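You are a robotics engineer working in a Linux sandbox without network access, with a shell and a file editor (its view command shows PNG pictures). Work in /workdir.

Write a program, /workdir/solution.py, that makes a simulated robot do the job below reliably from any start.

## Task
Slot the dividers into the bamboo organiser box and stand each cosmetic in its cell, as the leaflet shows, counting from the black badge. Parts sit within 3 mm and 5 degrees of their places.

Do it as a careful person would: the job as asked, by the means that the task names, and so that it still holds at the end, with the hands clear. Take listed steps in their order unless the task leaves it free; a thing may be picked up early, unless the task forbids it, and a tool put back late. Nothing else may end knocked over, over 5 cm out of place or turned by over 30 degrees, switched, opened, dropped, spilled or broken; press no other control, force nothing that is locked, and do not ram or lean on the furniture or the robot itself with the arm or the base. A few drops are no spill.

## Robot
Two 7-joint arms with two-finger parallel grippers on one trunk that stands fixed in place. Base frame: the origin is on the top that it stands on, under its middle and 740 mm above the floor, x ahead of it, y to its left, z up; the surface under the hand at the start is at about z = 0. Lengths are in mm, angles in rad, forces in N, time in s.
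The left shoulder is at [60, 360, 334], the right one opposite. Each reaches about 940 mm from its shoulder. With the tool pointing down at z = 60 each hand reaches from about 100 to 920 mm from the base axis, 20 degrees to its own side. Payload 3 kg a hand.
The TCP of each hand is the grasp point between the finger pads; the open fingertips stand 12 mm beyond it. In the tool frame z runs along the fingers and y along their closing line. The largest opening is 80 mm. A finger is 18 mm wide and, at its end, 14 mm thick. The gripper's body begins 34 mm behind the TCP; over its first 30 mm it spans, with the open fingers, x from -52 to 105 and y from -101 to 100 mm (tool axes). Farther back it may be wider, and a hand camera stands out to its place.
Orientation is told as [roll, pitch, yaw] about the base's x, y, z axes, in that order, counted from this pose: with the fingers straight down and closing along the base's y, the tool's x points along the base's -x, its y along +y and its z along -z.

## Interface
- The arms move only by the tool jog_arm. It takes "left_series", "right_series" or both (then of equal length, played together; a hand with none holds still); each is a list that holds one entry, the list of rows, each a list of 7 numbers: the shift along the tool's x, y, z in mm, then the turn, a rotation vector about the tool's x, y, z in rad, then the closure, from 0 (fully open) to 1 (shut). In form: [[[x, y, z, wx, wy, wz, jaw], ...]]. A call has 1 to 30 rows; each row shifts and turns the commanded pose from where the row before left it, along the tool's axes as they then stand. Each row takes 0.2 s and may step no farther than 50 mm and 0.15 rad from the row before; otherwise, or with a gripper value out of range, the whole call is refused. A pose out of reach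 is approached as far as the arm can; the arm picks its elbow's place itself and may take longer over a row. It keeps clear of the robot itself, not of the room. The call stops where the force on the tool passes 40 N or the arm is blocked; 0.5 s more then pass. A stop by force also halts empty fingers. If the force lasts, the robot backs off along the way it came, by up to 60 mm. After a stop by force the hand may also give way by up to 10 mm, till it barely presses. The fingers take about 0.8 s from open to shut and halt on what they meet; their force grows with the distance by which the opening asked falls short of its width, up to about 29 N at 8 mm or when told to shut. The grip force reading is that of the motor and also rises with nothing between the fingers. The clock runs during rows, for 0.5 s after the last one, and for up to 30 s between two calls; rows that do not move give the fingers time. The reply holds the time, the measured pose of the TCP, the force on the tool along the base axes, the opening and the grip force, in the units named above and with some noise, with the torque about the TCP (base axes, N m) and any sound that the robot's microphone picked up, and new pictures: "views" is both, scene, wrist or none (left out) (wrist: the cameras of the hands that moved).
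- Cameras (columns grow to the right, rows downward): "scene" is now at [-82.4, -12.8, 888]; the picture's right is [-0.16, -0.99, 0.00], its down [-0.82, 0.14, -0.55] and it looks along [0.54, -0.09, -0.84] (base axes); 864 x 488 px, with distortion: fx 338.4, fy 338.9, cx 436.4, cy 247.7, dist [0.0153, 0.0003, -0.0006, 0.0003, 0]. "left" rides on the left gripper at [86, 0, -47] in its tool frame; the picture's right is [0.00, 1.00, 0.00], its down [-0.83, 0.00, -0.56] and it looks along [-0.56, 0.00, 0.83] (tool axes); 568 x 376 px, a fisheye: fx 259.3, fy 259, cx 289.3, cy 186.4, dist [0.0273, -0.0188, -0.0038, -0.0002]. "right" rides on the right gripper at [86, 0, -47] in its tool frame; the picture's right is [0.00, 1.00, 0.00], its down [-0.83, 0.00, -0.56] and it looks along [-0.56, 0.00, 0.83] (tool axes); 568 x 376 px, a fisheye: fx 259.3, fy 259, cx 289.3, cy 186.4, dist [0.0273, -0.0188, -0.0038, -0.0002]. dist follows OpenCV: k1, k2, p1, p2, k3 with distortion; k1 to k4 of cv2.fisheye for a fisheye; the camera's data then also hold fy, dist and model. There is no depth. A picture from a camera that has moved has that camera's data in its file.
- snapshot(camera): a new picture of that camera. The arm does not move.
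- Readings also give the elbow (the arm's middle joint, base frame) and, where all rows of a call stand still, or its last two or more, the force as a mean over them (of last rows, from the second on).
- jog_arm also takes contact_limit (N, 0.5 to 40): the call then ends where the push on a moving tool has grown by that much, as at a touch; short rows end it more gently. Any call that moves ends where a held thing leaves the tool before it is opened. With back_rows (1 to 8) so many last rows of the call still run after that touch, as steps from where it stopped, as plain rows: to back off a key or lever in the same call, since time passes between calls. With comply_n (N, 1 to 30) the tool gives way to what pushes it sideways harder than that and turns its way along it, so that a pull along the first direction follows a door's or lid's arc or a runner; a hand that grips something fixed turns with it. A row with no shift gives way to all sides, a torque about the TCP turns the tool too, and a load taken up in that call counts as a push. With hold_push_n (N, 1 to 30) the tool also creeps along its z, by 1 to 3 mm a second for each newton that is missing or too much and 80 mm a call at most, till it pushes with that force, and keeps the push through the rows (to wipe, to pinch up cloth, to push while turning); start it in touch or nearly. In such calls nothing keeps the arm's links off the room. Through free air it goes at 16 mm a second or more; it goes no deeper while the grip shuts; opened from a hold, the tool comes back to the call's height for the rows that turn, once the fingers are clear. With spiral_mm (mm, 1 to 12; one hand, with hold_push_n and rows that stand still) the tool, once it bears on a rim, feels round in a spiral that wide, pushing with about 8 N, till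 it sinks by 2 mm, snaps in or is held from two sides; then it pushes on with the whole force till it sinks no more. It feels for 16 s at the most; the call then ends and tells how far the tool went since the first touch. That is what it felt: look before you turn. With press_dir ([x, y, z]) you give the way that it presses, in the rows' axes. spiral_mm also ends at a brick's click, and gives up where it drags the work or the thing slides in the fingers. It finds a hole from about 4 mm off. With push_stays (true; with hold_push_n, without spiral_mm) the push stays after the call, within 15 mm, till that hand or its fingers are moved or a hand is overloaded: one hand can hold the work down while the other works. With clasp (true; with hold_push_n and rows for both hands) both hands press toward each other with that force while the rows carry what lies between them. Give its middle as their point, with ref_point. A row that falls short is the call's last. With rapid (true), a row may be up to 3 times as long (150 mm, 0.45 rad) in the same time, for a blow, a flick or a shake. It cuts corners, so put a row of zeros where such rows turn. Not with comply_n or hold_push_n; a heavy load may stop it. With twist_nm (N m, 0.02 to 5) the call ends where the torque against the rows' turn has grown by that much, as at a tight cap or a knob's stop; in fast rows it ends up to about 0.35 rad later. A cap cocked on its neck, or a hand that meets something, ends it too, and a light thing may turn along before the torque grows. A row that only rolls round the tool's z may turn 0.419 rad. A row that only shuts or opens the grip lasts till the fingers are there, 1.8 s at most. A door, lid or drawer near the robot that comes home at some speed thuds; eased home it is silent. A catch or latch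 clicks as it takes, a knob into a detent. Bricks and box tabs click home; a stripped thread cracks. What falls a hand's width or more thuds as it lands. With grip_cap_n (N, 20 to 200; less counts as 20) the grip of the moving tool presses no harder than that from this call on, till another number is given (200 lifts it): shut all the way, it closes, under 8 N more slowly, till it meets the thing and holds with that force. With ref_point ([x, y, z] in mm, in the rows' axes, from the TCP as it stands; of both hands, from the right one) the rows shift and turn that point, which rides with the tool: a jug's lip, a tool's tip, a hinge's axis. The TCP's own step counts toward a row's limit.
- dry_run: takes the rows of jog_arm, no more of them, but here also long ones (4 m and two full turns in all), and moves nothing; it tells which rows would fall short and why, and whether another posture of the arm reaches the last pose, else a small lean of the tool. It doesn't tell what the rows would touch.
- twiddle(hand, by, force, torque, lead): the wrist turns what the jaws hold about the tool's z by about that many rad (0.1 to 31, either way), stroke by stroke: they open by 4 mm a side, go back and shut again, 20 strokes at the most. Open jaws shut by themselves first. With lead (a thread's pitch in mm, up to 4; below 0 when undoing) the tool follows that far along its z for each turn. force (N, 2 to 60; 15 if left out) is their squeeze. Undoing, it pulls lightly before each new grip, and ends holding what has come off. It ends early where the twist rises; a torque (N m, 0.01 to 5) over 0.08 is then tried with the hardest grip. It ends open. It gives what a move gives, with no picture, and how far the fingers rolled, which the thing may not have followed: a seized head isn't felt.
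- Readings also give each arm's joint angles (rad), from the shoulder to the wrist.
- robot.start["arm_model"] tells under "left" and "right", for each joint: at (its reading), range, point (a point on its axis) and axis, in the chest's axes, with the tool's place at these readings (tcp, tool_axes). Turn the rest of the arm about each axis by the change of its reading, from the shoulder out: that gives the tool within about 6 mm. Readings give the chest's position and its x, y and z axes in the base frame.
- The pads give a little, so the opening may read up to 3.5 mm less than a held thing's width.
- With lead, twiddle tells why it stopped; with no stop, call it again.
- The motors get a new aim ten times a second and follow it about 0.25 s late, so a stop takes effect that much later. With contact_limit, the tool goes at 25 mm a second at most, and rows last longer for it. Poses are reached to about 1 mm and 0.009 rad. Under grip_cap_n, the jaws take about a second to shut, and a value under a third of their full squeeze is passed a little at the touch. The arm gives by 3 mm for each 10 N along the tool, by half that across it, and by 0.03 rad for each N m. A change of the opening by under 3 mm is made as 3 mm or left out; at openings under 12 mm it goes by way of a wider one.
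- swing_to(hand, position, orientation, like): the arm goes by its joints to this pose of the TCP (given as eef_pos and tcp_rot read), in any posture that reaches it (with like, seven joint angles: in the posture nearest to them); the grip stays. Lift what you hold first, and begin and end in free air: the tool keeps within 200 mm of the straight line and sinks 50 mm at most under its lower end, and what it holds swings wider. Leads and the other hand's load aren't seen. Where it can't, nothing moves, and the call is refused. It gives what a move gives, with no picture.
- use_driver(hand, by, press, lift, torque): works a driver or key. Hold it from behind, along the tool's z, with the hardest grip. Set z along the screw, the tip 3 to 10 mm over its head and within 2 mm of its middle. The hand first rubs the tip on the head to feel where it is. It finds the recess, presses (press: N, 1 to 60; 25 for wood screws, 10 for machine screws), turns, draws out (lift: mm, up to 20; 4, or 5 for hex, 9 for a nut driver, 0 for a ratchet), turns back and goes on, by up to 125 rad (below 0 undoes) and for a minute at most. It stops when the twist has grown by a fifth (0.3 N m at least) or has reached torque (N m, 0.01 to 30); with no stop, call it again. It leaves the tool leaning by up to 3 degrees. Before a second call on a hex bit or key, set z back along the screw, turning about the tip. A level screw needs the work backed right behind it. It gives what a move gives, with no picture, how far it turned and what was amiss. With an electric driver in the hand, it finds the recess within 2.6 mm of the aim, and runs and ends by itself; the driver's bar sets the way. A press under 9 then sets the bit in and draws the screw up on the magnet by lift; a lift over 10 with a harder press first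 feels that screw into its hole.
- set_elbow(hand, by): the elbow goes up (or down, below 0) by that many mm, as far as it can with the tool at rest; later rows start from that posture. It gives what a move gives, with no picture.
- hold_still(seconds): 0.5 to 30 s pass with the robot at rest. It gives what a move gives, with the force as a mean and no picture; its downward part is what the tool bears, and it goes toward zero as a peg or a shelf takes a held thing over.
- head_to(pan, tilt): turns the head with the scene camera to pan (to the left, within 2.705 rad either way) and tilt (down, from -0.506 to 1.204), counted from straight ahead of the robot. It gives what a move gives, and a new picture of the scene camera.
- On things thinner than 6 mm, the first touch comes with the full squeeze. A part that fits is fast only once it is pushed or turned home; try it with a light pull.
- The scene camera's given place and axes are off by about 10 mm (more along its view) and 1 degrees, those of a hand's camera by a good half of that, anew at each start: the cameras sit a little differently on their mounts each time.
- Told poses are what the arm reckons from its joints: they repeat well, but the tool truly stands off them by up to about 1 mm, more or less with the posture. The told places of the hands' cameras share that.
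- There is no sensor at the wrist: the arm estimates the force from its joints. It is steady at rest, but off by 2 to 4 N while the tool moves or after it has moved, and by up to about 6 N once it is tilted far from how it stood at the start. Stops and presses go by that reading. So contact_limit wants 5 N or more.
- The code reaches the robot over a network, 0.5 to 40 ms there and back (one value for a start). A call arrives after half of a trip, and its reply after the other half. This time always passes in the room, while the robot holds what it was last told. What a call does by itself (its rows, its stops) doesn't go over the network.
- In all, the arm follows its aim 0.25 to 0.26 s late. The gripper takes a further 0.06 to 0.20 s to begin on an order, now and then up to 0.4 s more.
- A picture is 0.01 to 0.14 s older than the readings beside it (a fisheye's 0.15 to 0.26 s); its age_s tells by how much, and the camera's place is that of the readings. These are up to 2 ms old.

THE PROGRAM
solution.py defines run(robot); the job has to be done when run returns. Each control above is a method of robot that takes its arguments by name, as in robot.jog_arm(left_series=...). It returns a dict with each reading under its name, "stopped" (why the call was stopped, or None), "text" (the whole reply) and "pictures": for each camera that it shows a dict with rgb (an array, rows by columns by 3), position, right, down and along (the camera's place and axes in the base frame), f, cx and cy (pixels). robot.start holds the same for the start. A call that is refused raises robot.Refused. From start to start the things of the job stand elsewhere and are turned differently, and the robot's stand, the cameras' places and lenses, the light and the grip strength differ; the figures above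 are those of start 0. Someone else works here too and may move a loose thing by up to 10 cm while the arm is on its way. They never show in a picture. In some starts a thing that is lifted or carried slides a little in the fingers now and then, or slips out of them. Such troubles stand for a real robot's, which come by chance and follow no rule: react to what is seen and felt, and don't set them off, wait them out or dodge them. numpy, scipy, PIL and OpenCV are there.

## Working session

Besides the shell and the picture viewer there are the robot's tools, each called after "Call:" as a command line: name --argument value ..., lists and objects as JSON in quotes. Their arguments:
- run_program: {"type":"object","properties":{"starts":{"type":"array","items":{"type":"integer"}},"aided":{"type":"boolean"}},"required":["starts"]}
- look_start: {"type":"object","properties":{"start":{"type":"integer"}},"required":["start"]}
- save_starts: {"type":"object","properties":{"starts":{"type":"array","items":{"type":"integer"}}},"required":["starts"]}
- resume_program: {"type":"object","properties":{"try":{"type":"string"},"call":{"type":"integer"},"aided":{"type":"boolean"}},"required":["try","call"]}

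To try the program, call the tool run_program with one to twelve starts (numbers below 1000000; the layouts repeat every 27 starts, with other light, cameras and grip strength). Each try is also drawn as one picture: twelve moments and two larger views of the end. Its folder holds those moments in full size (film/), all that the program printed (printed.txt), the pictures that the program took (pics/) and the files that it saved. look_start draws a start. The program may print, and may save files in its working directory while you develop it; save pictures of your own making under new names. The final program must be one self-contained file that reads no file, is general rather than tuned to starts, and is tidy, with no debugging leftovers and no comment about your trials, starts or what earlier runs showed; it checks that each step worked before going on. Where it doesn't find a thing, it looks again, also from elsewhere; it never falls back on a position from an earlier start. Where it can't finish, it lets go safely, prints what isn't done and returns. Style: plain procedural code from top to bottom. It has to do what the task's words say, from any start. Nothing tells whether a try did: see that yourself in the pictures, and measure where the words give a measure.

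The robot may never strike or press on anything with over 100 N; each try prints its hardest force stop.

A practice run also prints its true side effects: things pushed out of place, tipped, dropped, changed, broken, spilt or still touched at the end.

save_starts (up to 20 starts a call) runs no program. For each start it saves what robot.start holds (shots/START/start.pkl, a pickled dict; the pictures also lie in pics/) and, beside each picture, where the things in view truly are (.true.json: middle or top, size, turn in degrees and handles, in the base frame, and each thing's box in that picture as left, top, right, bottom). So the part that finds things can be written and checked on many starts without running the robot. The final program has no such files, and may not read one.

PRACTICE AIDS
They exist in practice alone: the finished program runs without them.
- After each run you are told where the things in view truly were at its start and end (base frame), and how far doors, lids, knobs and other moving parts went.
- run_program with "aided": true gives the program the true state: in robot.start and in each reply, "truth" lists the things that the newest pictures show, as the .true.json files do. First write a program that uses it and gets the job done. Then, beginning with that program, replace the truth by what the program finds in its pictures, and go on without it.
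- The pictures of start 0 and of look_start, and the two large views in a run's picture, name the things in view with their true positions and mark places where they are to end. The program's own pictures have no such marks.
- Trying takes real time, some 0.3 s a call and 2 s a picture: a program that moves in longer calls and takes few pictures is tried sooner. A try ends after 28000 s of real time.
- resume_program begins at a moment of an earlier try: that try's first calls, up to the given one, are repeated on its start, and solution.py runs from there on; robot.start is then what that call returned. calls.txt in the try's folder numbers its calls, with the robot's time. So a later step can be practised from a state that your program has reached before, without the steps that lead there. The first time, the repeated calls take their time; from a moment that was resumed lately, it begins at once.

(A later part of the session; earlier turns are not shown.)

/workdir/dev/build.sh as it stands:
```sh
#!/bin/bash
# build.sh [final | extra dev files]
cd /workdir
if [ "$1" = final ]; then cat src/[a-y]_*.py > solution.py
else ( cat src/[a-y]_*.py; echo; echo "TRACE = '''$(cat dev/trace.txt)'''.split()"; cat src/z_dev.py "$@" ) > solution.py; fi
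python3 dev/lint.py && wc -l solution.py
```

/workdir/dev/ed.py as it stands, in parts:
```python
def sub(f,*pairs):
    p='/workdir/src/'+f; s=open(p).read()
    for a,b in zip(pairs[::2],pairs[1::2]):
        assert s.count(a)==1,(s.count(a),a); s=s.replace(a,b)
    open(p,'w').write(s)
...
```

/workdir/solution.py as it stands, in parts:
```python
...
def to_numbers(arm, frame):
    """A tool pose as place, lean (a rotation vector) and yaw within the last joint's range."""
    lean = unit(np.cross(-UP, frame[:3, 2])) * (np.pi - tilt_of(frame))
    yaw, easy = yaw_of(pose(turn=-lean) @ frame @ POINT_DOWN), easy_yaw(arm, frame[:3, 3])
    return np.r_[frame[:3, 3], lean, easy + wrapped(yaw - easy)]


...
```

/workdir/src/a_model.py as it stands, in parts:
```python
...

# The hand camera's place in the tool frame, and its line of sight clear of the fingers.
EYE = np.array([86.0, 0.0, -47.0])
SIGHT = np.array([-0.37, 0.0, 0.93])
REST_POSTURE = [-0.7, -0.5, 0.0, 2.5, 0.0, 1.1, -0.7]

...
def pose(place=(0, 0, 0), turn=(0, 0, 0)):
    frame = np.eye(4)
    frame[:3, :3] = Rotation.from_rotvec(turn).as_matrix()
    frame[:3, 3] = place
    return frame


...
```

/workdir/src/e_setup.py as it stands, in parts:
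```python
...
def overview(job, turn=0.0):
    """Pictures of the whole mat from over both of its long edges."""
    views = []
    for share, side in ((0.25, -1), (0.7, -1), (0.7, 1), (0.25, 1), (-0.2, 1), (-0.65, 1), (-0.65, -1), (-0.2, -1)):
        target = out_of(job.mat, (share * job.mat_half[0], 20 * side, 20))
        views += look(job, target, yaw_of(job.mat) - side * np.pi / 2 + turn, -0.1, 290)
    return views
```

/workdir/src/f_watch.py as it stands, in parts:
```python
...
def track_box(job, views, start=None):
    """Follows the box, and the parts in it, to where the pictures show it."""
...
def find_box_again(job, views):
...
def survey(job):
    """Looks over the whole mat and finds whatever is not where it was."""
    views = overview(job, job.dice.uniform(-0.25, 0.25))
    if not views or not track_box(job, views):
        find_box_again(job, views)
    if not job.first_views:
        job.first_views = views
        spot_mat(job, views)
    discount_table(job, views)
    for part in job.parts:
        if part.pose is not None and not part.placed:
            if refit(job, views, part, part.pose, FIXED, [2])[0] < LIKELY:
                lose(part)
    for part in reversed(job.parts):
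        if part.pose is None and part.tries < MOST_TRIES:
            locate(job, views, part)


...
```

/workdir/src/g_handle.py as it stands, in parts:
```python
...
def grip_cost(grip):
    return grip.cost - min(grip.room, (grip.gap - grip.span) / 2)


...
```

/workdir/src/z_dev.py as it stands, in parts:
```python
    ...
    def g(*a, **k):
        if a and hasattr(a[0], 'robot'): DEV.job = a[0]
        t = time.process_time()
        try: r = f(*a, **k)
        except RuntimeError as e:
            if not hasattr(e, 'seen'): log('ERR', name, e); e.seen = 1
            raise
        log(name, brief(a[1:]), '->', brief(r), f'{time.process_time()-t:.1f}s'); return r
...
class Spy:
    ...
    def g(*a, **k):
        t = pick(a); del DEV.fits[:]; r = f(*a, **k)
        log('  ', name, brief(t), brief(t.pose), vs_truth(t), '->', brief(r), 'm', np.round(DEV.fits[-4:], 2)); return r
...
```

```bash
cd /workdir && cat src/g_handle.py src/h_rescue.py src/y_run.py
```

```text
# ---------------------------------------------------------------- picking up and putting down

def new_grip(held, width, cost, lean=0.0):
    """A way to hold a part. `held` is the tool's pose in the part's frame once the fingers are shut.
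    `frame` is that pose before, which differs where the fingers right a leaning divider."""
    return SimpleNamespace(held=held, frame=pose(turn=(lean, 0, 0)) @ held, width=width,
                           span=width + 36 * np.sin(abs(lean)), cost=cost, gap=None, room=None)


def top_grips(part, aside=(), leans=()):
    if part.kind in DIVIDERS:
        return [new_grip(tool_pose((x, 0, 15 if lean else 11), yaw), part.neck, abs(x) / 10 + 6 * abs(lean), lean)
                for x, lean, yaw in itertools.product((0, *aside), (0, *leans), (0, np.pi))]
    return [new_grip(tool_pose(UP * (max(part.height - 11, 55) - part.height / 2), yaw), part.neck, 0)
            for yaw in np.arange(24) * np.pi / 12]


def swept_hand(gap):
    """The space that the hand needs to come in along its fingers."""
    return hand_blocks(gap) - [(0, 0, 70), (0, 0, 0)]


def rank_grips(job, part, frame, grips, extras=(22, 12, 7)):
    """Gives each grip its opening and its room. Lists those that are free, the best first.
    The order is shuffled a little after failed tries, so that no grip is tried over and over."""
    points, free = obstacles(job, part), []
    for grip in grips:
        tool = frame @ grip.frame
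        grip.cost += job.dice.uniform(0, 2 * max(part.tries - 2, 0))
        for extra in extras:
            grip.gap = min(grip.span + extra, 80)
            above = lowest(tool, hand_blocks(grip.gap)) > floor_at(job, tool[:3, 3]) + 0.4
            grip.room = room(points, tool, swept_hand(grip.gap), 8) if above and tool[2, 2] < -0.6 else None
            if grip.room is not None and grip.room > min(extra / 4, 4):
                free.append(grip)
                break
    return sorted(free, key=grip_cost)


def grip_cost(grip):
    return grip.cost - min(grip.room, (grip.gap - grip.span) / 2)


def choose_grip(job, part, grips):
    """A hand and a free grip within its reach, or None."""
    grips = rank_grips(job, part, part.pose, grips)
    for arm in arms_for(job, part.pose[:3, 3]):
        easy = easy_yaw(arm, part.pose[:3, 3])
        park(job, partner(job, arm))
        for grip in sorted(grips, key=lambda g: grip_cost(g) + abs(to_numbers(arm, part.pose @ g.frame)[6] - easy))[:12]:
            if can_reach(job, arm, backed(part.pose @ grip.frame, 80), part.pose @ grip.frame):
                return arm, grip
    return None


def close_on(job, arm, part, grip):
    """Hovers before a part, corrects the aim from a picture, goes in and grips it."""
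    giver = partner(job, arm)
    travel(job, arm, backed(part.pose @ grip.frame, 80), gap=grip.gap)
    view = snap(job, arm)
    check_surroundings(job, view)
    if giver.load:
        frame, match = fit(job, [view], part, part.pose, (3, 1, 3, 0.02, 0.1, 0.02), axes=giver.aim[:3, :3])
        giver.grip = between(giver.hand.pose, frame)
    else:
        frame, match = max((fit(job, [view], part, part.pose, (3, 3, *ON_TABLE[2:5], 0.05), reaches)
                            for reaches in ((3, 2, 2), (10, 6, 4, 2, 2))), key=lambda found: found[1])
    if match + min(likeness(job, [view], part, frame) or 1, 0.2) < 0.7:
        raise RuntimeError(f"the {name_of(part)} is not where it was")
    part.pose, part.placed = frame, False
    tool = frame @ grip.frame
    move(job, arm, backed(tool, 8), tool, step=5, touch=12)
    offset = between(arm.hand.pose, tool)[:3, 3]
    if offset[2] > 4:
        if not on_mat(job, tool[:3, 3], -20):
            job.fixtures += [new_obstacle("clutter", (-10, y - 6, 12), (10, y + 6, 30), 4, arm.hand.pose)
                             for y in (-grip.gap / 2 - 6, grip.gap / 2 + 6)]
        raise RuntimeError(f"the hand met something on its way to the {name_of(part)}")
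    jammed = move(job, arm, gap=0, touch=25)
    if jammed or not max(grip.width - 5, 2) < arm.opening < grip.width + 3:
        move(job, arm, gap=grip.gap, touch=25)
        raise RuntimeError(f"the fingers missed the {name_of(part)}")
    arm.load, arm.held_opening = part, arm.opening
    arm.grip = pose(offset * (1, 0, 1)) @ np.linalg.inv(grip.held)


def pick_up(job, arm, part, grip):
    close_on(job, arm, part, grip)
    move(job, arm, raised(arm.aim, max(job.level + 55 - foot_of(part, part.pose), 25)), step=12)


def let_go(job, arm, rise=75):
    arm.load = None
    move(job, arm, gap=min(arm.held_opening + 11, 80))
    move(job, arm, backed(arm.aim, 25), backed(arm.aim, rise), step=12)


def has_slid(job, arm, view):
    """Whether the hand's own picture shows its load elsewhere than where it was gripped."""
    part, tool = arm.load, arm.hand.pose
    frame, match = fit(job, [view], part, part.pose, SLIDING, (6, 4, 3, 2, 2), tool[:3, :3])
    return match < 0.52 or abs((frame - part.pose)[:3, 3] @ tool[:3, 2]) > (3.4 if part.kind in DIVIDERS else 2.3)


def side_view(job, arm):
    """Turns the load's side to the other hand. Gives a list with that hand's view of it, if any."""
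    helper, place = partner(job, arm), arm.aim[:3, 3]
    ahead, aside, _ = place - helper.rest[:3, 3]
    pitch = -0.5 if arm.load.kind in DIVIDERS else -0.7
    for bearing in np.arctan2(aside, ahead) + np.array([0, 0.35, -0.35]):
        shown = [tool_pose(place, bearing + turn) for turn in (-1.9, -1.57, -1.2, 1.2, 1.57, 1.9)]
        shown.sort(key=lambda frame: abs(to_numbers(arm, frame)[6] - to_numbers(arm, arm.aim)[6]))
        travel(job, arm, next((frame for frame in shown if can_reach(job, arm, frame)), arm.aim))
        for distance in (290, 360):
            if views := look(job, arm.load.pose[:3, 3], bearing, pitch, distance, [helper]):
                park(job, helper)
                return views
    return []


def measure_grip(job, arm):
    """Finds with both hand cameras how far the load has slid and swivelled in the fingers.
    Tells whether the pictures bear the result out."""
    part = arm.load
    move(job, arm, raised(arm.aim, max(job.level + 105 - foot_of(part, part.pose), 0)), step=12)
    side, own = side_view(job, arm), [snap(job, arm)]
    check_loads(job)
    tool, axes = arm.hand.pose, arm.hand.pose[:3, :3]
    part.pose, best = fit(job, side or own, part, part.pose, SWIVELLING if side else SLIDING, (3, 2, 2), axes)
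    best = max(best + 0.05, 0.45)
    shifts = (0, 14, -14, 28, -28, 42, -42, 56, -56) if part.kind in DIVIDERS else (0,)
    swivels = (0, 0.15, -0.15, 0.3, -0.3, 0.5, -0.5, 0.75, -0.75, 1, -1)
    for shift, swivel, slide in itertools.product(shifts, swivels, (0, 8, 16)):
        start = tool @ pose(turn=(0, swivel, 0)) @ pose((shift, 0, slide)) @ arm.grip
        frame, match = fit(job, side or own, part, start, SWIVELLING, (10, 8, 6, 4, 3, 2, 2), axes)
        if match > best + 0.03:
            best, part.pose = match, frame
    change = between(tool, part.pose) @ np.linalg.inv(arm.grip)
    start = tool @ pose(change[:3, 3] * (1, 0, 1), turn_of(change) * (0, 1, 0)) @ arm.grip
    part.pose, match = fit(job, own, part, start, SETTLING, (4, 3, 2, 2), axes)
    arm.grip = between(tool, part.pose)
    return max(best, match) > 0.5


def carrying(arm, frame):
    """The tool pose that brings the held part to the given pose."""
    return frame @ np.linalg.inv(arm.grip)


def best_turn(job, arm, seat, turns):
    """Of the turns about the vertical that suit a seat, the one that leaves the hand most room."""
    points, blocks = obstacles(job, arm.load), swept_hand(arm.held_opening + 11)

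    def cost(turn):
        tool = carrying(arm, shifted(seat, np.r_[0, 0, 0, UP * turn]))
        twist = to_numbers(arm, tool)[6] - to_numbers(arm, arm.aim)[6]
        return abs(twist) + (5 - room(points, tool, blocks, 5)) ** 2 / 2

    for turn in sorted(turns, key=cost):
        if can_reach(job, arm, carrying(arm, shifted(seat, np.r_[0, 0, 0, UP * turn]))):
            return between(seat, shifted(seat, np.r_[0, 0, 0, UP * turn]))
    raise RuntimeError(f"the place of the {name_of(arm.load)} is out of reach")


def hover_over(job, arm, seat):
    points, tool = obstacles(job, arm.load), carrying(arm, seat)
    height = next((h for h in range(20, 160, 5) if is_free(job, arm, points, raised(tool, h), 12)), 160)
    travel(job, arm, raised(tool, height))


def line_up(job, arm, goal, measured):
    """Brings the held part over its place in the box, checking both in a picture."""
    part = arm.load
    for _ in range(5):
        hover_over(job, arm, job.box.pose @ goal)
        view = snap(job, arm)
        check_loads(job)
        if not measured and has_slid(job, arm, view):
            measured = measure_grip(job, arm) or part.tries > 2
            if not measured:
                raise RuntimeError(f"the {name_of(part)} has shifted in the fingers")
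        elif not track_box(job, [view]):
            move(job, arm, raised(arm.aim, 130))
            find_box_again(job, [snap(job, arm)])
        elif np.linalg.norm(between(job.box.pose @ goal, part.pose)[:2, 3]) < 5:
            return job.box.pose @ goal
    raise RuntimeError(f"the {name_of(part)} could not be lined up")


def lower(job, arm, seat):
    """Lowers the held part until it bears, and tells whether that is on its seat."""
    if not move(job, arm, carrying(arm, raised(seat, 6)), step=3, touch=10):
        move(job, arm, carrying(arm, raised(seat, -5)), step=1, touch=8)
    return arm.load.pose[2, 3] - seat[2, 3] < (8 if arm.load.kind in DIVIDERS else 12)


def lead_in(job, arm, seat):
    """Dips one end of a divider into the box, brings it to the wall and then levels the divider."""
    end = np.sign(arm.grip[0, 0])
    corner = np.array([end * arm.load.half, 0, -18])
    steps = [seat @ pose(corner + (end * along, 0, height), (0, end * dip, 0)) @ pose(-corner)
             for along, height, dip in ((-2, 40, 0.07), (-2, 33, 0.07), (0.7, 32, 0.07), (0.5, 31, 0), (0, 26, 0))]
    return not move(job, arm, *(carrying(arm, step) for step in steps), step=2.5, turn=0.02, touch=10)


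def put_in(job, arm):
    """Puts the held part into its place in the box and checks that it sits there."""
    part = arm.load
    turns = np.arange(48) * np.pi / 24
    if part.kind in DIVIDERS:
        slots = [pose((x, y, -BOX_DEPTH / 2), UP * yaw) for x, y, yaw in DIVIDERS[part.kind][4]]
        filled = [other.goal for other in job.parts if other.placed]
        part.goal = next(slot for slot in slots if not any(np.allclose(slot, goal) for goal in filled))
        turns = (0, np.pi)
    goal = part.goal @ best_turn(job, arm, job.box.pose @ part.goal, turns)
    for repeated in (False, True, True):
        seat = line_up(job, arm, goal, repeated)
        if room(obstacles(job, part), carrying(arm, seat), hand_blocks(arm.held_opening)) < 0:
            raise RuntimeError(f"the fingers have no room at the place of the {name_of(part)}")
        move(job, arm, carrying(arm, raised(seat, part.pose[2, 3] - seat[2, 3])), step=5)
        if (part.kind not in DIVIDERS or lead_in(job, arm, seat)) and lower(job, arm, seat):
            let_go(job, arm)
            view = snap(job, arm)
            part.placed = track_box(job, [view]) and confirm(job, [view], part)
            if not part.placed:
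                inspect(job, [part])
            if not part.placed:
                raise RuntimeError(f"the {name_of(part)} does not sit in its place")
            return
        move(job, arm, raised(arm.aim, 50), step=8)
        measure_grip(job, arm)
    raise RuntimeError(f"the {name_of(part)} does not go in")


def free_spot(job, part, away_from=None):
    """A point on the mat with much room round it, near the part."""
    grid = out_of(job.mat, block_points((*(70 - job.mat_half), 0), (*(job.mat_half - 70), 0), 10))
    points = obstacles(job, part)
    low = points[:, 2] < job.level + 15
    space = np.minimum(KDTree(points[~low, :2]).query(grid[:, :2])[0], 1.2 * KDTree(points[low, :2]).query(grid[:, :2])[0])
    if away_from is not None:
        space = np.minimum(space, np.linalg.norm((grid - away_from)[:, :2], axis=1) - 85)
    return grid[np.argmax(np.minimum(space, part.half + 55) - 0.03 * np.linalg.norm(grid - part.pose[:3, 3], axis=1))]


def set_down(job, arm, attitude, away_from=None):
    """Puts the held part on a free spot of the mat, standing or lying as the given pose suggests."""
    part = arm.load
    park(job, partner(job, arm))
    seat = at_rest(job, part, pose(free_spot(job, part, away_from), turn_of(attitude)))
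    seat = seat @ best_turn(job, arm, seat, np.arange(24) * np.pi / 12)
    hover_over(job, arm, seat)
    if has_slid(job, arm, snap(job, arm)):
        measure_grip(job, arm)
        hover_over(job, arm, seat)
    move(job, arm, carrying(arm, raised(seat, 20)), step=8)
    lower(job, arm, seat)
    let_go(job, arm)
    part.pose = at_rest(job, part, part.pose)


# ---------------------------------------------------------------- righting a fallen part

def side_grips(job, part):
    """Grips across a part, each drawn back along the fingers as far as the floor demands."""
    grips = []
    if part.kind in DIVIDERS:
        slope = min(abs(np.pi / 2 - tilt_of(part.pose)), 0.55)
        leans = slope * np.array([0, -0.5, 0.5, -1, 1] if slope > 0.03 else [0])
        for x, face, yaw in itertools.product(spaced(11 - part.half, part.half - 11, 12), (-1, 1), (0, np.pi)):
            across = pose((x, 0, 0), (face * np.pi / 2, 0, 0))
            grips += [(new_grip(across @ tool_pose((0, 0, 0), yaw, 0, lean) @ pose(UP * (18 * abs(lean) - 4)),
                                36 * np.cos(lean) + 4 * abs(lean), 6 * abs(lean)), 7) for lean in leans]
            grips += [(new_grip(pose((x, 0, 0), (np.pi * (face < 0), 0, 0)) @ tool_pose(UP * 13, yaw, pitch),
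                                4.0, 3 * abs(pitch)), 4) for pitch in (0, -0.75, 0.75)]
    else:
        spin = np.arctan2(part.pose[2, 1], part.pose[2, 0])
        for (z, radius, _), slant, lean, yaw in itertools.product(
                part.sides[2::3], (0, -0.35, 0.35, -0.75, 0.75), (0, -0.3, 0.3, np.pi / 2, np.pi), (0, np.pi)):
            frame = pose(UP * z, UP * (spin + lean)) @ pose(turn=(0, np.pi / 2 + slant, 0)) @ tool_pose(UP, yaw)
            grips.append((new_grip(frame, 2 * radius, 4 * abs(slant) + 4 * np.sin(abs(lean)) + abs(z + 16) / 8), 7))
    for grip, slack in grips:
        tool = part.pose @ grip.frame
        short = floor_at(job, tool[:3, 3]) + 0.6 - lowest(tool, hand_blocks(grip.width + 22))
        grip.frame = backed(grip.frame, np.clip(short / max(-tool[2, 2], 0.1), 0, slack))
    return [grip for grip, _ in grips]


def second_grips(part, grip):
    """The grips by the top that are free while the other hand holds the part, the best first."""
    if grip.frame[2, 2] > 0.75:
        return []
    holding_hand = out_of(grip.frame, hand_skin(grip.width))
    seconds = top_grips(part, aside=(-40, -20, -8, 8, 20, 40))
    for second in seconds:
        second.gap = second.width + 22
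        second.room = room(holding_hand, second.frame, swept_hand(second.gap), 11)
    return sorted((second for second in seconds if second.room > 5), key=grip_cost)


def plan_handover(job, part, grip):
    """For a grip across a fallen part: a giving hand, a pose in the air at which the other hand
    can take the part by its top, and that second grip. None if there is no such plan."""
    seconds, points = second_grips(part, grip), obstacles(job, part)
    for giver in arms_for(job, part.pose[:3, 3]):
        tool = part.pose @ grip.frame
        if not seconds or not can_reach(job, giver, backed(tool, 80), tool):
            continue
        first, second = grip.frame[:3, 2], seconds[0].frame[:3, 2]
        turn = Rotation.align_vectors([-UP, (0, -giver.side, 0)], unit(np.array([first + second, first - second])))[0]
        for second in seconds:
            meeting = pose(out_of(job.mat, (0, 40, 80)), turn.as_rotvec())
            bodies = [(np.eye(4), part.blocks), (grip.frame, swept_hand(60)), (second.frame, swept_hand(60))]
            while meeting[2, 3] < 300 and any(room(points, meeting @ frame, blocks) < 15
                                              or lowest(meeting @ frame, blocks) < job.level + 15
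                                              for frame, blocks in bodies):
                meeting = raised(meeting, 15)
            taking = meeting @ second.frame
            if (meeting[2, 3] < 300 and can_reach(job, partner(job, giver), backed(taking, 80), taking)
                    and can_reach(job, giver, meeting @ grip.frame)):
                return giver, meeting, second
    return None


def stand_up(job, part):
    """Takes one step toward having the part stand free, where it can be gripped by its top."""
    grips = side_grips(job, part)
    free = rank_grips(job, part, part.pose, grips)
    for arm in job.arms:
        park(job, arm)
    for grip in free[:40] if not is_upright(part) else []:
        plan = plan_handover(job, part, grip)
        if plan:
            giver, meeting, second = plan
            taker = partner(job, giver)
            pick_up(job, giver, part, grip)
            travel(job, giver, carrying(giver, meeting))
            close_on(job, taker, part, second)
            let_go(job, giver, 110)
            set_down(job, taker, np.eye(4))
            return
    if clear_neighbour(job, part, grips):
        return
    choice = choose_grip(job, part, free)
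    if choice:
        pick_up(job, choice[0], part, choice[1])
        set_down(job, choice[0], part.pose)
    elif not drag_clear(job, part, [grip for grip in grips if grip.room is not None]):
        raise RuntimeError(f"the {name_of(part)} cannot be gripped")


def clear_neighbour(job, part, grips):
    """Moves aside one of the fewest standing parts that bar a grip. Tells whether there was one."""
    movable = [other for other in job.parts if other is not part and is_upright(other)
               and not (other.placed and other.kind in DIVIDERS)]
    fixed, options = obstacles(job, part, *movable), []
    for grip in grips:
        tool, blocks = part.pose @ grip.frame, swept_hand(grip.width + 12)
        if grip.room is not None and room(fixed, tool, blocks, 3) >= 3:
            barring = [other for other in movable if room(skin_of([other]), tool, blocks, 3) < 3]
            if barring and second_grips(part, grip):
                options.append((grip.cost + sum(10 + 10 * other.placed for other in barring), barring))
    for _, barring in sorted(options, key=lambda option: option[0])[:5]:
        for other in barring:
            choice = choose_grip(job, other, top_grips(other))
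            if choice:
                pick_up(job, choice[0], other, choice[1])
                set_down(job, choice[0], np.eye(4), part.pose[:3, 3])
                return True
    return False


def drag_clear(job, part, grips):
    """Drags a part under the shut fingertips to where it can be gripped. Tells whether it could."""
    points, blocks = obstacles(job, part), swept_hand(0)
    top = part.pose[:3, 3] + UP * (part.blocks[:, 1, 1].max() + 12)
    for length, way in itertools.product((20, 35, 55), np.arange(8) * np.pi / 4):
        shift = out_of(pose(turn=UP * (yaw_of(job.box.pose) + way)), (length, 0, 0))
        if (any(room(points, pose(share * shift + 2 * UP) @ part.pose, part.blocks) < 0 for share in (0.3, 0.6, 1))
                or not rank_grips(job, part, pose(0.7 * shift) @ part.pose, grips, [12])):
            continue
        tools = [tool_pose(top, yaw) for yaw in np.arange(24) * np.pi / 12]
        rooms = [min(room(points, frame, blocks) for frame in (tool, pose(shift) @ tool)) for tool in tools]
        for i, arm in itertools.product(np.argsort(rooms)[::-1], arms_for(job, top)):
            if rooms[i] > 1.5 and can_reach(job, arm, raised(tools[i], 80), tools[i]):
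                travel(job, arm, raised(tools[i], 80), gap=0)
                if not move(job, arm, raised(tools[i], 5), step=5, touch=10):
                    move(job, arm, raised(tools[i], -8), step=1, touch=6)
                    move(job, arm, raised(arm.aim, -1), pose(shift - UP) @ arm.aim, step=3, touch=20)
                move(job, arm, raised(arm.aim, 80), step=12)
                part.pose = pose(shift) @ part.pose
                survey(job)
                return True
    return False


# ---------------------------------------------------------------- the job

def prepare(job):
    find_workplace(job)
    job.box.pose[2, 3] = np.mean([calibrate(job, arm) for arm in job.arms])
    job.level = job.mat[2, 3] = job.box.pose[2, 3] - BOX_HEIGHT
    find_badge(job)
    cosmetics = [part for part in job.parts if part.kind in PROFILES]
    for part, cell in zip(cosmetics, read_leaflet(job)):
        part.goal = pose((*cell, part.height / 2 - BOX_DEPTH))
    survey(job)
    add_holders(job)


def deal_with(job, part):
    """Puts a part into the box, or does the next thing that is needed for that."""
    if part.pose is None:
        raise RuntimeError(f"the {name_of(part)} is not in sight")
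    for arm in job.arms:
        if arm.twisted:
            park(job, arm)
    if not is_upright(part):
        views = close_views(job, part.pose[:3, 3], yaw_of(part.pose) + 0.4, 170)
        confidence, frame = best_fit(job, views, part, [part.pose] if views else [])
        if confidence < LIKELY:
            lose(part)
            raise RuntimeError(f"the {name_of(part)} is not where it was")
        part.pose = frame
    choice = choose_grip(job, part, top_grips(part))
    if not choice and part.kind in DIVIDERS and tilt_of(part.pose) < 0.95:
        choice = choose_grip(job, part, top_grips(part, (-40, 40), (-0.75, -0.5, -0.25, 0.25, 0.5, 0.75)))
    if choice:
        arm, grip = choice
        pick_up(job, arm, part, grip)
        put_in(job, arm)
    else:
        stand_up(job, part)


def free_hand(job, arm, urgency):
    """Draws a hand back from whatever it is at and puts down what it holds: on a free spot, or
    at the greatest urgency straight below. With urgency, a folded arm is also stretched a little."""
    if not arm.parked and not is_free(job, arm, skin_of(others(job, arm.hand, arm.load)), arm.aim, 40):
        start = pose(3 * urgency ** 2 * unit((arm.aim[:3, 3] - arm.shoulder) * (1, 1, 0))) @ arm.aim
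        move(job, arm, raised(start, 60) if arm.load else backed(start, 80), step=12)
    if arm.load and urgency < 3:
        set_down(job, arm, POINT_DOWN @ arm.grip)
    elif arm.load:
        move(job, arm, raised(arm.aim, job.level - 10 - foot_of(arm.load, arm.load.pose)), step=3, touch=8)
        let_go(job, arm)
    if arm.aim[2, 3] < job.level + 150:
        move(job, arm, raised(arm.aim, job.level + 160 - arm.aim[2, 3]))


def free_hands(job):
    for arm in sorted(job.arms, key=lambda arm: bool(arm.load)):
        for urgency in range(4):
            if attempt(job, free_hand, arm, urgency):
                break


def attempt(job, action, *arguments):
    """Runs an action and tells whether it went through."""
    try:
        action(job, *arguments)
        return True
    except (RuntimeError, job.robot.Refused) as trouble:
        print(f"Setback: {trouble}.")
        return False


def recover(job):
    for _ in range(3):
        free_hands(job)
        if not any(arm.load for arm in job.arms) and attempt(job, survey):
            return
    raise RuntimeError("the work cannot go on")


def turn_in_line(job, part):
    """Within a step: first what has fallen into the box, then what stands, the nearest first."""
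    if part.pose is None:
        return STEPS.index(part.kind), part.tries + 2, np.inf
    delay = -3 if over_box(job, part.pose[:3, 3], 20) else 2 * (not is_upright(part))
    return STEPS.index(part.kind), part.tries + delay, np.linalg.norm((part.pose - job.box.pose)[:3, 3])


def fill_in(job, parts):
    """Puts these parts in, in the leaflet's order, until a look from all sides finds no fault."""
    for _ in range(4):
        while waiting := [part for part in parts if not part.placed and part.tries < MOST_TRIES]:
            part = min(waiting, key=lambda candidate: turn_in_line(job, candidate))
            part.tries += 1 if part.pose is not None else 3
            if not attempt(job, deal_with, part):
                recover(job)
        placed = [part for part in parts if part.placed]
        if not attempt(job, inspect, placed):
            recover(job)
        elif all(part.placed for part in placed):
            return


def assemble(job):
    for kinds in (STEPS[:1], STEPS[1:2], STEPS[2:]):
        fill_in(job, [part for part in job.parts if part.kind in kinds])


def run(robot):
    parts = [new_divider(kind) for kind, (*_, slots) in DIVIDERS.items() for _ in slots]
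    parts += [new_cosmetic(kind, colour) for kind, colour in KIT]
    job = SimpleNamespace(
        robot=robot, arms=[new_arm(robot.start, "left", 1), new_arm(robot.start, "right", -1)],
        box=new_box(), parts=parts, fixtures=[], level=5.0, mat=None, mat_half=None, first_views=[],
        dice=np.random.default_rng(0))
    if attempt(job, prepare):
        attempt(job, assemble)
    free_hands(job)
    for arm in job.arms:
        attempt(job, park, arm)
    missing = [name_of(part) for part in parts if not part.placed]
    print(f"Not in place: {', '.join(missing)}." if missing else "All parts are in place.")
```

```bash
cd /workdir && cat dev/ed.py dev/lint.py src/z_dev.py dev/stress.py dev/judge.py; awk 'length>118 {print FILENAME": "FNR": "length}' src/[a-y]_*.py
```

```text
def sub(f,*pairs):
    p='/workdir/src/'+f; s=open(p).read()
    for a,b in zip(pairs[::2],pairs[1::2]):
        assert s.count(a)==1,(s.count(a),a); s=s.replace(a,b)
    open(p,'w').write(s)
def func(f,name,new):
    import re
    p='/workdir/src/'+f; s=open(p).read()
    m=re.search(r'^def '+name+r'\(.*?(?=^\S|\Z)',s,re.S|re.M); assert m,name
    open(p,'w').write(s[:m.start()]+(new.strip('\n')+'\n\n\n' if new.strip() else '')+s[m.end():])
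import ast,symtable,builtins,sys
src=open('/workdir/solution.py').read(); top=symtable.symtable(src,'s','exec')
G={s.get_name() for s in top.get_symbols() if s.is_assigned() or s.is_imported()}|set(dir(builtins))
def walk(t):
    for s in t.get_symbols():
        if s.is_global() and s.is_referenced() and s.get_name() not in G: print('undefined',s.get_name(),'in',t.get_name())
    for c in t.get_children(): walk(c)
walk(top)
tree=ast.parse(src); used={n.id for n in ast.walk(tree) if isinstance(n,ast.Name) and isinstance(n.ctx,ast.Load)}
print('unused:',[g for g in G-set(dir(builtins))-used if g!='run'])
for f in tree.body:
    if isinstance(f,ast.FunctionDef):
        st={n.id for n in ast.walk(f) if isinstance(n,ast.Name) and isinstance(n.ctx,ast.Store)}|{a.arg for a in f.args.args}; ld={n.id for n in ast.walk(f) if isinstance(n,ast.Name) and isinstance(n.ctx,ast.Load)}
        if st-ld-{'_'}: print('unused in',f.name,st-ld-{'_'})


# ---- development hooks
import pickle, sys, time, traceback
np.set_printoptions(precision=2, suppress=True, linewidth=200)
DEV = SimpleNamespace(pics=[], job=None, n=0, clock=0, truth=None, depth=0)
def log(*a):
    with open('log.txt', 'a') as f: print(f'{DEV.n:4d}', *a, file=f)
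def brief(x):
    if isinstance(x, np.ndarray) and x.shape == (4, 4): return f'<{x[:3,3].round(1)} y{np.degrees(yaw_of(x)):.1f} t{np.degrees(tilt_of(x)):.1f}>'
    if isinstance(x, SimpleNamespace):
        return name_of(x) if hasattr(x, 'kind') else getattr(x, 'name', 'v' if hasattr(x, 'told') else '' if hasattr(x, 'robot') else ' '.join(f'{k}={brief(v)}' for k, v in vars(x).items()))
    if isinstance(x, (list, tuple)): return '(' + ','.join(brief(y) for y in x[:10] if not hasattr(y, "width") or len(x) < 5) + ')'
    if isinstance(x, float): return f'{x:.2f}'
    if isinstance(x, np.ndarray) and x.size > 7: return 'arr'
    return str(x)
def traced(name):
    f = globals()[name]
    def g(*a, **k):
        if a and hasattr(a[0], 'robot'): DEV.job = a[0]
        t = time.process_time()
        try: r = f(*a, **k)
        except RuntimeError as e:
            if not hasattr(e, 'seen'): log('ERR', name, e); e.seen = 1
            raise
        log(name, brief(a[1:]), '->', brief(r), f'{time.process_time()-t:.1f}s'); return r
    globals()[name] = g
for _n in TRACE:
    if _n in globals(): traced(_n)
def jobstate():
    j = DEV.job
    if j is None: return None
    return dict(level=j.level, mat=getattr(j, 'mat', None), mat_half=getattr(j, 'mat_half', None), box=None if j.box.pose is None else j.box.pose.copy(),
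                parts=[(t.kind, t.colour, t.pose, t.goal, t.placed) for t in j.parts], fixtures=[(t.kind, t.blocks, t.pose) for t in j.fixtures],
                arms={a.name: (a.hand.pose, a.camera.mount, a.grip if a.load else None) for a in j.arms})
class Spy:
    def __init__(s, robot): s.r = robot; s.start = robot.start; s.Refused = robot.Refused
    def __getattr__(s, name):
        def call(**k):
            r = getattr(s.r, name)(**k); DEV.n += 1
            stack = [f.name for f in traceback.extract_stack() if f.name in globals() and f.name not in ('run',)]
            if r.get('pictures'):
                DEV.truth = r.get('truth')
                DEV.pics.append(dict(n=DEV.n, stack=stack, pictures={c: {a: b for a, b in p.items() if a != 'rgb'} for c, p in r['pictures'].items()}, truth=r.get('truth'), job=jobstate()))
            if name == 'dry_run' and 'fall short' in r['text']: log('  dry', stack[-2], r['text'][:110].replace('\n', ' '))
            if name in ('jog_arm', 'set_elbow', 'swing_to'):
                DEV.clock = r['clock']; h = k.get('hand') or ('left' if 'left_series' in k else 'right')
                with open('moves.txt', 'a') as f: print(DEV.n, r['clock'], '/'.join(stack[-4:-1]), h, len(k.get(h + '_series', [[]])[0]), r[h + '_eef_pos'], r[h + '_tcp_rot'], r[h + '_force'], r[h + '_finger_gap'], np.round(r[h + '_joint angles'], 1).tolist(), [l[:120] for l in r['text'].split('\n')[1:] if not l.startswith(('left_', 'right_', 'chest', 'head')) and 'allow a turn' not in l] or '', file=f)
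            return r
        return call
_run = run
def run(robot):
    t = time.process_time()
    try: _run(Spy(robot))
    except Exception: log(traceback.format_exc()); print(traceback.format_exc()[-600:])
    finally:
        log('END clock', DEV.clock, 'cpu', round(time.process_time() - t), 'pics', len(DEV.pics))
        pickle.dump(dict(pics=DEV.pics, truth=robot.start.get('truth'), job=jobstate()), open('out.pkl', 'wb'))
NAMES = {'varnish': 'nail varnish', 'lipstick': 'lipstick tube', 'balm': 'balm stick', 'box': 'bamboo organiser box'}
def vs_truth(t):
    if not DEV.truth or t.pose is None: return ''
    c = [q for q in DEV.truth if q['name'] == NAMES.get(t.kind, t.kind)]
    if not c: return ''
    p = t.pose[:3, 3] - (0, 0, 21 * (t.kind == 'box')); q = min(c, key=lambda q: np.linalg.norm(q['centre'] - p))
    return f"err{(p - q['centre']).round(1)} true y{q['yaw']} t{q['tilt']}"
def after(name, pick):
    f = globals()[name]
    def g(*a, **k):
        t = pick(a); del DEV.fits[:]; r = f(*a, **k)
        log('  ', name, brief(t), brief(t.pose), vs_truth(t), '->', brief(r), 'm', np.round(DEV.fits[-4:], 2)); return r
    globals()[name] = g
DEV.fits = []
_fit = fit
def fit(*a, **k):
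    r = _fit(*a, **k); DEV.fits.append(r[1]); return r
after('close_on', lambda a: a[2]); after('has_slid', lambda a: a[1].load); after('measure_grip', lambda a: a[1].load); after('lower', lambda a: a[1].load); after('confirm', lambda a: a[2]); after('locate', lambda a: a[2])
_put_in=put_in
STRESS=SimpleNamespace(rng=None,done=set(),p=0.5,lo=-1)
def put_in(job,arm):
    if STRESS.rng is None: STRESS.rng=np.random.default_rng(int(abs(job.robot.start['left_eef_pos'][0]*10+job.box.pose[0,3]*1000)))
    rng=STRESS.rng; part=arm.load
    if id(part) not in STRESS.done:
        STRESS.done.add(id(part))
        if rng.random()<STRESS.p:
            goal=part.goal; turns=np.arange(48)*np.pi/24
            if part.kind in DIVIDERS:
                slots=[pose((x,y,-18),UP*yaw) for x,y,yaw in DIVIDERS[part.kind][4]]; filled=[o.goal for o in job.parts if o.placed]
                goal=next(s for s in slots if not any(np.allclose(s,g) for g in filled)); turns=(0,np.pi)
            seat=job.box.pose@goal; seat=seat@best_turn(job,arm,seat,turns)
            tool=carrying(arm,seat); pts=obstacles(job,part)
            h=next((h for h in range(20,160,5) if is_free(job,arm,pts,raised(tool,h),12)),160)
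            fr=route(job,arm,raised(tool,h)); u=max(rng.uniform(STRESS.lo,1),0)
            path=path_through(arm,fr[:2],3,0.03); f=path[int(u*(len(path)-1))] if u else arm.aim
            f=f@pose(turn=(rng.normal(0,.07),rng.normal(0,.07),0))
            log('INJECT',name_of(part),round(u,2),brief(f@arm.grip))
            move(job,arm,*(fr[:1] if u else []),f); move(job,arm,gap=arm.opening+8,) ; job.robot.hold_still(seconds=1); move(job,arm,raised(arm.aim,25)); move(job,arm,gap=0)
    return _put_in(job,arm)
MOST_TRIES=6
# judge from the truth of the last pictures (aided runs only)
import sys,pickle,glob,numpy as np
PLAN=[(-60,40),(-20,40),(20,40),(60,40),(-60,0),(-20,0),(60,0),(-60,-40),(20,-40),(60,-40)]
for d in sys.argv[1:]:
    o=pickle.load(open(d+'/out.pkl','rb'))
    T=max((r['truth'] or [] for r in o['pics'][::-1][:4]),key=len)
    if len(T)<16: print(d,'only',len(T)); continue
    b=T[0]; a=np.radians(b['yaw']); R=np.array([[np.cos(a),-np.sin(a)],[np.sin(a),np.cos(a)]])
    L=[(np.array(t['centre'][:2])-b['centre'][:2])@R for t in T[1:]]
    e=[min(np.linalg.norm(l-s) for s in [(0,20),(0,-20),(0,0),(40,0),(-40,0)]) for l in L[:5]]+[np.linalg.norm(l-s) for l,s in zip(L[5:],PLAN)]
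    print(d[5:],' '.join(f'{x:.1f}' for x in e),'tilt',max(t['tilt'] for t in T),'foot',max(t['foot_top_z'][0] for t in T))
src/g_handle.py: 50: 121
src/g_handle.py: 240: 123
```

```bash
cd /workdir && cat > /tmp/e.py <<'EOF'
exec(open('dev/ed.py').read())
sub('a_model.py', '1.0])\n\n\n# The hand camera', '1.0])\n\n# The hand camera')
sub('g_handle.py',
'''        for grip in sorted(grips, key=lambda g: grip_cost(g) + abs(to_numbers(arm, part.pose @ g.frame)[6] - easy))[:12]:
''','''        grips.sort(key=lambda grip: grip_cost(grip) + abs(to_numbers(arm, part.pose @ grip.frame)[6] - easy))
        for grip in grips[:12]:
''',
'''    space = np.minimum(KDTree(points[~low, :2]).query(grid[:, :2])[0], 1.2 * KDTree(points[low, :2]).query(grid[:, :2])[0])
''','''    to_low, to_high = (KDTree(points[group, :2]).query(grid[:, :2])[0] for group in (low, ~low))
    space = np.minimum(to_high, 1.2 * to_low)
''',
'''    return grid[np.argmax(np.minimum(space, part.half + 55) - 0.03 * np.linalg.norm(grid - part.pose[:3, 3], axis=1))]
''','''    way = np.linalg.norm(grid - part.pose[:3, 3], axis=1)
    return grid[np.argmax(np.minimum(space, part.half + 55) - 0.03 * way)]
''')
sub('e_setup.py','''side * np.pi / 2 + turn, -0.1, 290)
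    return views''','''side * np.pi / 2 + turn, -0.1, 290)
    if not views:
        raise RuntimeError("no hand camera gets a view of the mat")
    return views''')
sub('f_watch.py','''    if not views or not track_box(job, views):
        find_box_again(job, views)''','''    if not track_box(job, views):
        find_box_again(job, views)''')
EOF
python3 /tmp/e.py; dev/build.sh final; python3 - <<'EOF'
import re
s=open('/workdir/solution.py').read()
print(max(map(len,s.split('\n'))), len(re.findall(r'\n{4,}',s)), repr(s[-80:]))
for m in re.finditer(r'\n*# -{20}',s): print(len(m.group())-22,end=' ')
print([l for l in s.split('\n') if l!=l.rstrip()])
EOF
python3 -m pyflakes solution.py 2>&1 | head; python3 -m pycodestyle --max-line-length=120 solution.py 2>&1| head; cp solution.py dev/final_v1.py; ls shots | head -40
```

```text
unused: []
1733 solution.py
118 0 'Not in place: {\', \'.join(missing)}." if missing else "All parts are in place.")\n'
3 3 3 3 3 3 3 3 3 3 3 []
python3.13: No module named pyflakes
python3.13: No module named pycodestyle
0
1
10
11
12
13
14
15
16
17
18
19
2
20
21
22
23
24
25
26
3
4
5
6
7
8
9
```

Call:
run_program --starts '[35,60,100,201]'

```text
start 35: the program ran to its end; ended at 929 s after 531 calls; force stops 0; side effects: none; picture: runs/044_start35/film.png
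truly, at the start (base frame, mm): bamboo organiser box middle [467.0, -28.0, 29.0], turned 135.0 degrees; long divider middle [672.0, -148.0, 26.0], turned 135.0 degrees; long divider middle [633.0, -187.0, 26.0], turned 135.0 degrees; short divider middle [590.0, -230.0, 26.0], turned 135.0 degrees; short divider middle [552.0, -269.0, 26.0], turned 135.0 degrees; short divider middle [513.0, -308.0, 26.0], turned 135.0 degrees; nail varnish middle [297.0, 113.0, 45.0], turned 135.0 degrees; nail varnish middle [240.0, -42.0, 45.0], turned 135.0 degrees; nail varnish middle [400.0, 117.0, 45.0], turned 135.0 degrees; nail varnish middle [244.0, 60.0, 45.0], turned 135.0 degrees; lipstick tube middle [301.0, 216.0, 46.0], turned 135.0 degrees; lipstick tube middle [293.0, 11.0, 46.0], turned 135.0 degrees; lipstick tube middle [191.0, 7.0, 46.0], turned 135.0 degrees; balm stick middle [194.0, 110.0, 39.0], turned 135.0 degrees; balm stick middle [346.0, 64.0, 39.0], turned 135.0 degrees; balm stick middle [350.0, 166.0, 39.0], turned 135.0 degrees
truly, at the end (base frame, mm): bamboo organiser box middle [467.0, -28.0, 29.0], turned 135.0 degrees; long divider middle [481.0, -14.0, 32.0], turned 135.0 degrees; long divider middle [452.0, -42.0, 32.0], turned 135.0 degrees; short divider middle [466.0, -28.0, 32.0], turned 45.0 degrees; short divider middle [495.0, -56.0, 32.0], turned 44.0 degrees; short divider middle [439.0, 1.0, 32.0], turned -136.0 degrees; nail varnish middle [479.0, -99.0, 51.0], turned 137.0 degrees; nail varnish middle [452.0, -69.0, 51.0], turned 153.0 degrees; nail varnish middle [424.0, -41.0, 51.0], turned 141.0 degrees; nail varnish middle [396.0, -13.0, 51.0], turned 132.0 degrees; lipstick tube middle [509.0, -70.0, 52.0], turned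 120.0 degrees; lipstick tube middle [481.0, -43.0, 52.0], turned 125.0 degrees; lipstick tube middle [425.0, 15.0, 52.0], turned 117.0 degrees; balm stick middle [538.0, -43.0, 45.0], turned -177.0 degrees; balm stick middle [480.0, 14.0, 45.0], turned 148.0 degrees; balm stick middle [453.0, 43.0, 45.0], turned 118.0 degrees
All parts are in place.

start 60: the program ran to its end; ended at 817 s after 498 calls; force stops 0; side effects: none; picture: runs/044_start60/film.png
truly, at the start (base frame, mm): bamboo organiser box middle [560.0, -100.0, 29.0], turned 90.0 degrees; long divider middle [620.0, -330.0, 26.0], turned 90.0 degrees; long divider middle [565.0, -330.0, 26.0], turned 90.0 degrees; short divider middle [505.0, -330.0, 26.0], turned 90.0 degrees; short divider middle [450.0, -330.0, 26.0], turned 90.0 degrees; short divider middle [395.0, -330.0, 26.0], turned 90.0 degrees; nail varnish middle [540.0, 120.0, 45.0], turned 90.0 degrees; nail varnish middle [390.0, 50.0, 45.0], turned 90.0 degrees; nail varnish middle [615.0, 50.0, 45.0], turned 90.0 degrees; nail varnish middle [465.0, 120.0, 45.0], turned 90.0 degrees; lipstick tube middle [615.0, 190.0, 46.0], turned 90.0 degrees; lipstick tube middle [465.0, 50.0, 46.0], turned 90.0 degrees; lipstick tube middle [390.0, 120.0, 46.0], turned 90.0 degrees; balm stick middle [465.0, 190.0, 39.0], turned 90.0 degrees; balm stick middle [540.0, 50.0, 39.0], turned 90.0 degrees; balm stick middle [615.0, 120.0, 39.0], turned 90.0 degrees
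truly, at the end (base frame, mm): bamboo organiser box middle [561.0, -101.0, 29.0], turned 90.0 degrees; long divider middle [581.0, -101.0, 32.0], turned 90.0 degrees; long divider middle [541.0, -101.0, 32.0], turned 90.0 degrees; short divider middle [561.0, -102.0, 32.0], turned -180.0 degrees; short divider middle [561.0, -141.0, 32.0], turned -180.0 degrees; short divider middle [561.0, -61.0, 32.0], turned 0.0 degrees; nail varnish middle [521.0, -163.0, 51.0], turned 93.0 degrees; nail varnish middle [522.0, -121.0, 51.0], turned 90.0 degrees; nail varnish middle [521.0, -82.0, 51.0], turned 88.0 degrees; nail varnish middle [521.0, -42.0, 51.0], turned 94.0 degrees; lipstick tube middle [562.0, -163.0, 52.0], turned 94.0 degrees; lipstick tube middle [561.0, -121.0, 52.0], turned 118.0 degrees; lipstick tube middle [560.0, -41.0, 52.0], turned 113.0 degrees; balm stick middle [601.0, -161.0, 45.0], turned 104.0 degrees; balm stick middle [601.0, -81.0, 45.0], turned 91.0 degrees; balm stick middle [601.0, -41.0, 45.0], turned 110.0 degrees
Setback: the orange lipstick slipped out of the fingers.
All parts are in place.

start 100: the program ran to its end; ended at 787 s after 497 calls; force stops 0; side effects: none; picture: runs/044_start100/film.png
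truly, at the start (base frame, mm): bamboo organiser box middle [560.0, -100.0, 29.0], turned 90.0 degrees; long divider middle [620.0, -330.0, 26.0], turned 90.0 degrees; long divider middle [565.0, -330.0, 26.0], turned 90.0 degrees; short divider middle [505.0, -330.0, 26.0], turned 90.0 degrees; short divider middle [450.0, -330.0, 26.0], turned 90.0 degrees; short divider middle [395.0, -330.0, 26.0], turned 90.0 degrees; nail varnish middle [540.0, 120.0, 45.0], turned 90.0 degrees; nail varnish middle [390.0, 50.0, 45.0], turned 90.0 degrees; nail varnish middle [615.0, 50.0, 45.0], turned 90.0 degrees; nail varnish middle [465.0, 120.0, 45.0], turned 90.0 degrees; lipstick tube middle [615.0, 190.0, 46.0], turned 90.0 degrees; lipstick tube middle [465.0, 50.0, 46.0], turned 90.0 degrees; lipstick tube middle [390.0, 120.0, 46.0], turned 90.0 degrees; balm stick middle [465.0, 190.0, 39.0], turned 90.0 degrees; balm stick middle [540.0, 50.0, 39.0], turned 90.0 degrees; balm stick middle [615.0, 120.0, 39.0], turned 90.0 degrees
truly, at the end (base frame, mm): bamboo organiser box middle [560.0, -101.0, 29.0], turned 91.0 degrees; long divider middle [580.0, -101.0, 32.0], turned 91.0 degrees; long divider middle [540.0, -101.0, 32.0], turned 91.0 degrees; short divider middle [560.0, -101.0, 32.0], turned 0.0 degrees; short divider middle [560.0, -141.0, 32.0], turned -180.0 degrees; short divider middle [560.0, -61.0, 32.0], turned 0.0 degrees; nail varnish middle [521.0, -161.0, 51.0], turned 87.0 degrees; nail varnish middle [521.0, -121.0, 51.0], turned 90.0 degrees; nail varnish middle [521.0, -82.0, 51.0], turned 92.0 degrees; nail varnish middle [519.0, -43.0, 51.0], turned 92.0 degrees; lipstick tube middle [562.0, -162.0, 52.0], turned 96.0 degrees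; lipstick tube middle [560.0, -122.0, 52.0], turned 120.0 degrees; lipstick tube middle [560.0, -42.0, 52.0], turned 125.0 degrees; balm stick middle [600.0, -161.0, 45.0], turned 114.0 degrees; balm stick middle [600.0, -81.0, 45.0], turned 87.0 degrees; balm stick middle [600.0, -41.0, 45.0], turned 119.0 degrees
All parts are in place.

start 201: the program ran to its end; ended at 738 s after 457 calls; force stops 0; side effects: none; picture: runs/044_start201/film.png
truly, at the start (base frame, mm): bamboo organiser box middle [560.0, -100.0, 29.0], turned 90.0 degrees; long divider middle [620.0, -330.0, 26.0], turned 90.0 degrees; long divider middle [565.0, -330.0, 26.0], turned 90.0 degrees; short divider middle [505.0, -330.0, 26.0], turned 90.0 degrees; short divider middle [450.0, -330.0, 26.0], turned 90.0 degrees; short divider middle [395.0, -330.0, 26.0], turned 90.0 degrees; nail varnish middle [540.0, 120.0, 45.0], turned 90.0 degrees; nail varnish middle [390.0, 50.0, 45.0], turned 90.0 degrees; nail varnish middle [615.0, 50.0, 45.0], turned 90.0 degrees; nail varnish middle [465.0, 120.0, 45.0], turned 90.0 degrees; lipstick tube middle [615.0, 190.0, 46.0], turned 90.0 degrees; lipstick tube middle [465.0, 50.0, 46.0], turned 90.0 degrees; lipstick tube middle [390.0, 120.0, 46.0], turned 90.0 degrees; balm stick middle [465.0, 190.0, 39.0], turned 90.0 degrees; balm stick middle [540.0, 50.0, 39.0], turned 90.0 degrees; balm stick middle [615.0, 120.0, 39.0], turned 90.0 degrees
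truly, at the end (base frame, mm): bamboo organiser box middle [561.0, -101.0, 29.0], turned 90.0 degrees; long divider middle [581.0, -101.0, 32.0], turned 90.0 degrees; long divider middle [541.0, -101.0, 32.0], turned 90.0 degrees; short divider middle [561.0, -102.0, 32.0], turned -180.0 degrees; short divider middle [561.0, -141.0, 32.0], turned -180.0 degrees; short divider middle [561.0, -61.0, 32.0], turned 0.0 degrees; nail varnish middle [521.0, -160.0, 51.0], turned 88.0 degrees; nail varnish middle [521.0, -121.0, 51.0], turned 87.0 degrees; nail varnish middle [521.0, -81.0, 51.0], turned 93.0 degrees; nail varnish middle [521.0, -42.0, 51.0], turned 90.0 degrees; lipstick tube middle [562.0, -161.0, 52.0], turned 100.0 degrees; lipstick tube middle [561.0, -121.0, 52.0], turned 120.0 degrees; lipstick tube middle [560.0, -41.0, 52.0], turned 118.0 degrees; balm stick middle [602.0, -161.0, 45.0], turned 116.0 degrees; balm stick middle [601.0, -80.0, 45.0], turned 86.0 degrees; balm stick middle [601.0, -42.0, 45.0], turned 103.0 degrees
All parts are in place.
```

```bash
cd /workdir && ls runs/044_start60 runs/044_start60/film; cat runs/044_start60/printed.txt
```

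```text
runs/044_start60:
calls.txt
film
film.png
pics
printed.txt
solution.py

runs/044_start60/film:
00_0s.png
01_22s.png
02_66s.png
03_90s.png
04_137s.png
05_184s.png
06_256s.png
07_326s.png
08_460s.png
09_568s.png
10_739s.png
11_817s.png
Setback: the orange lipstick slipped out of the fingers.
All parts are in place.
```

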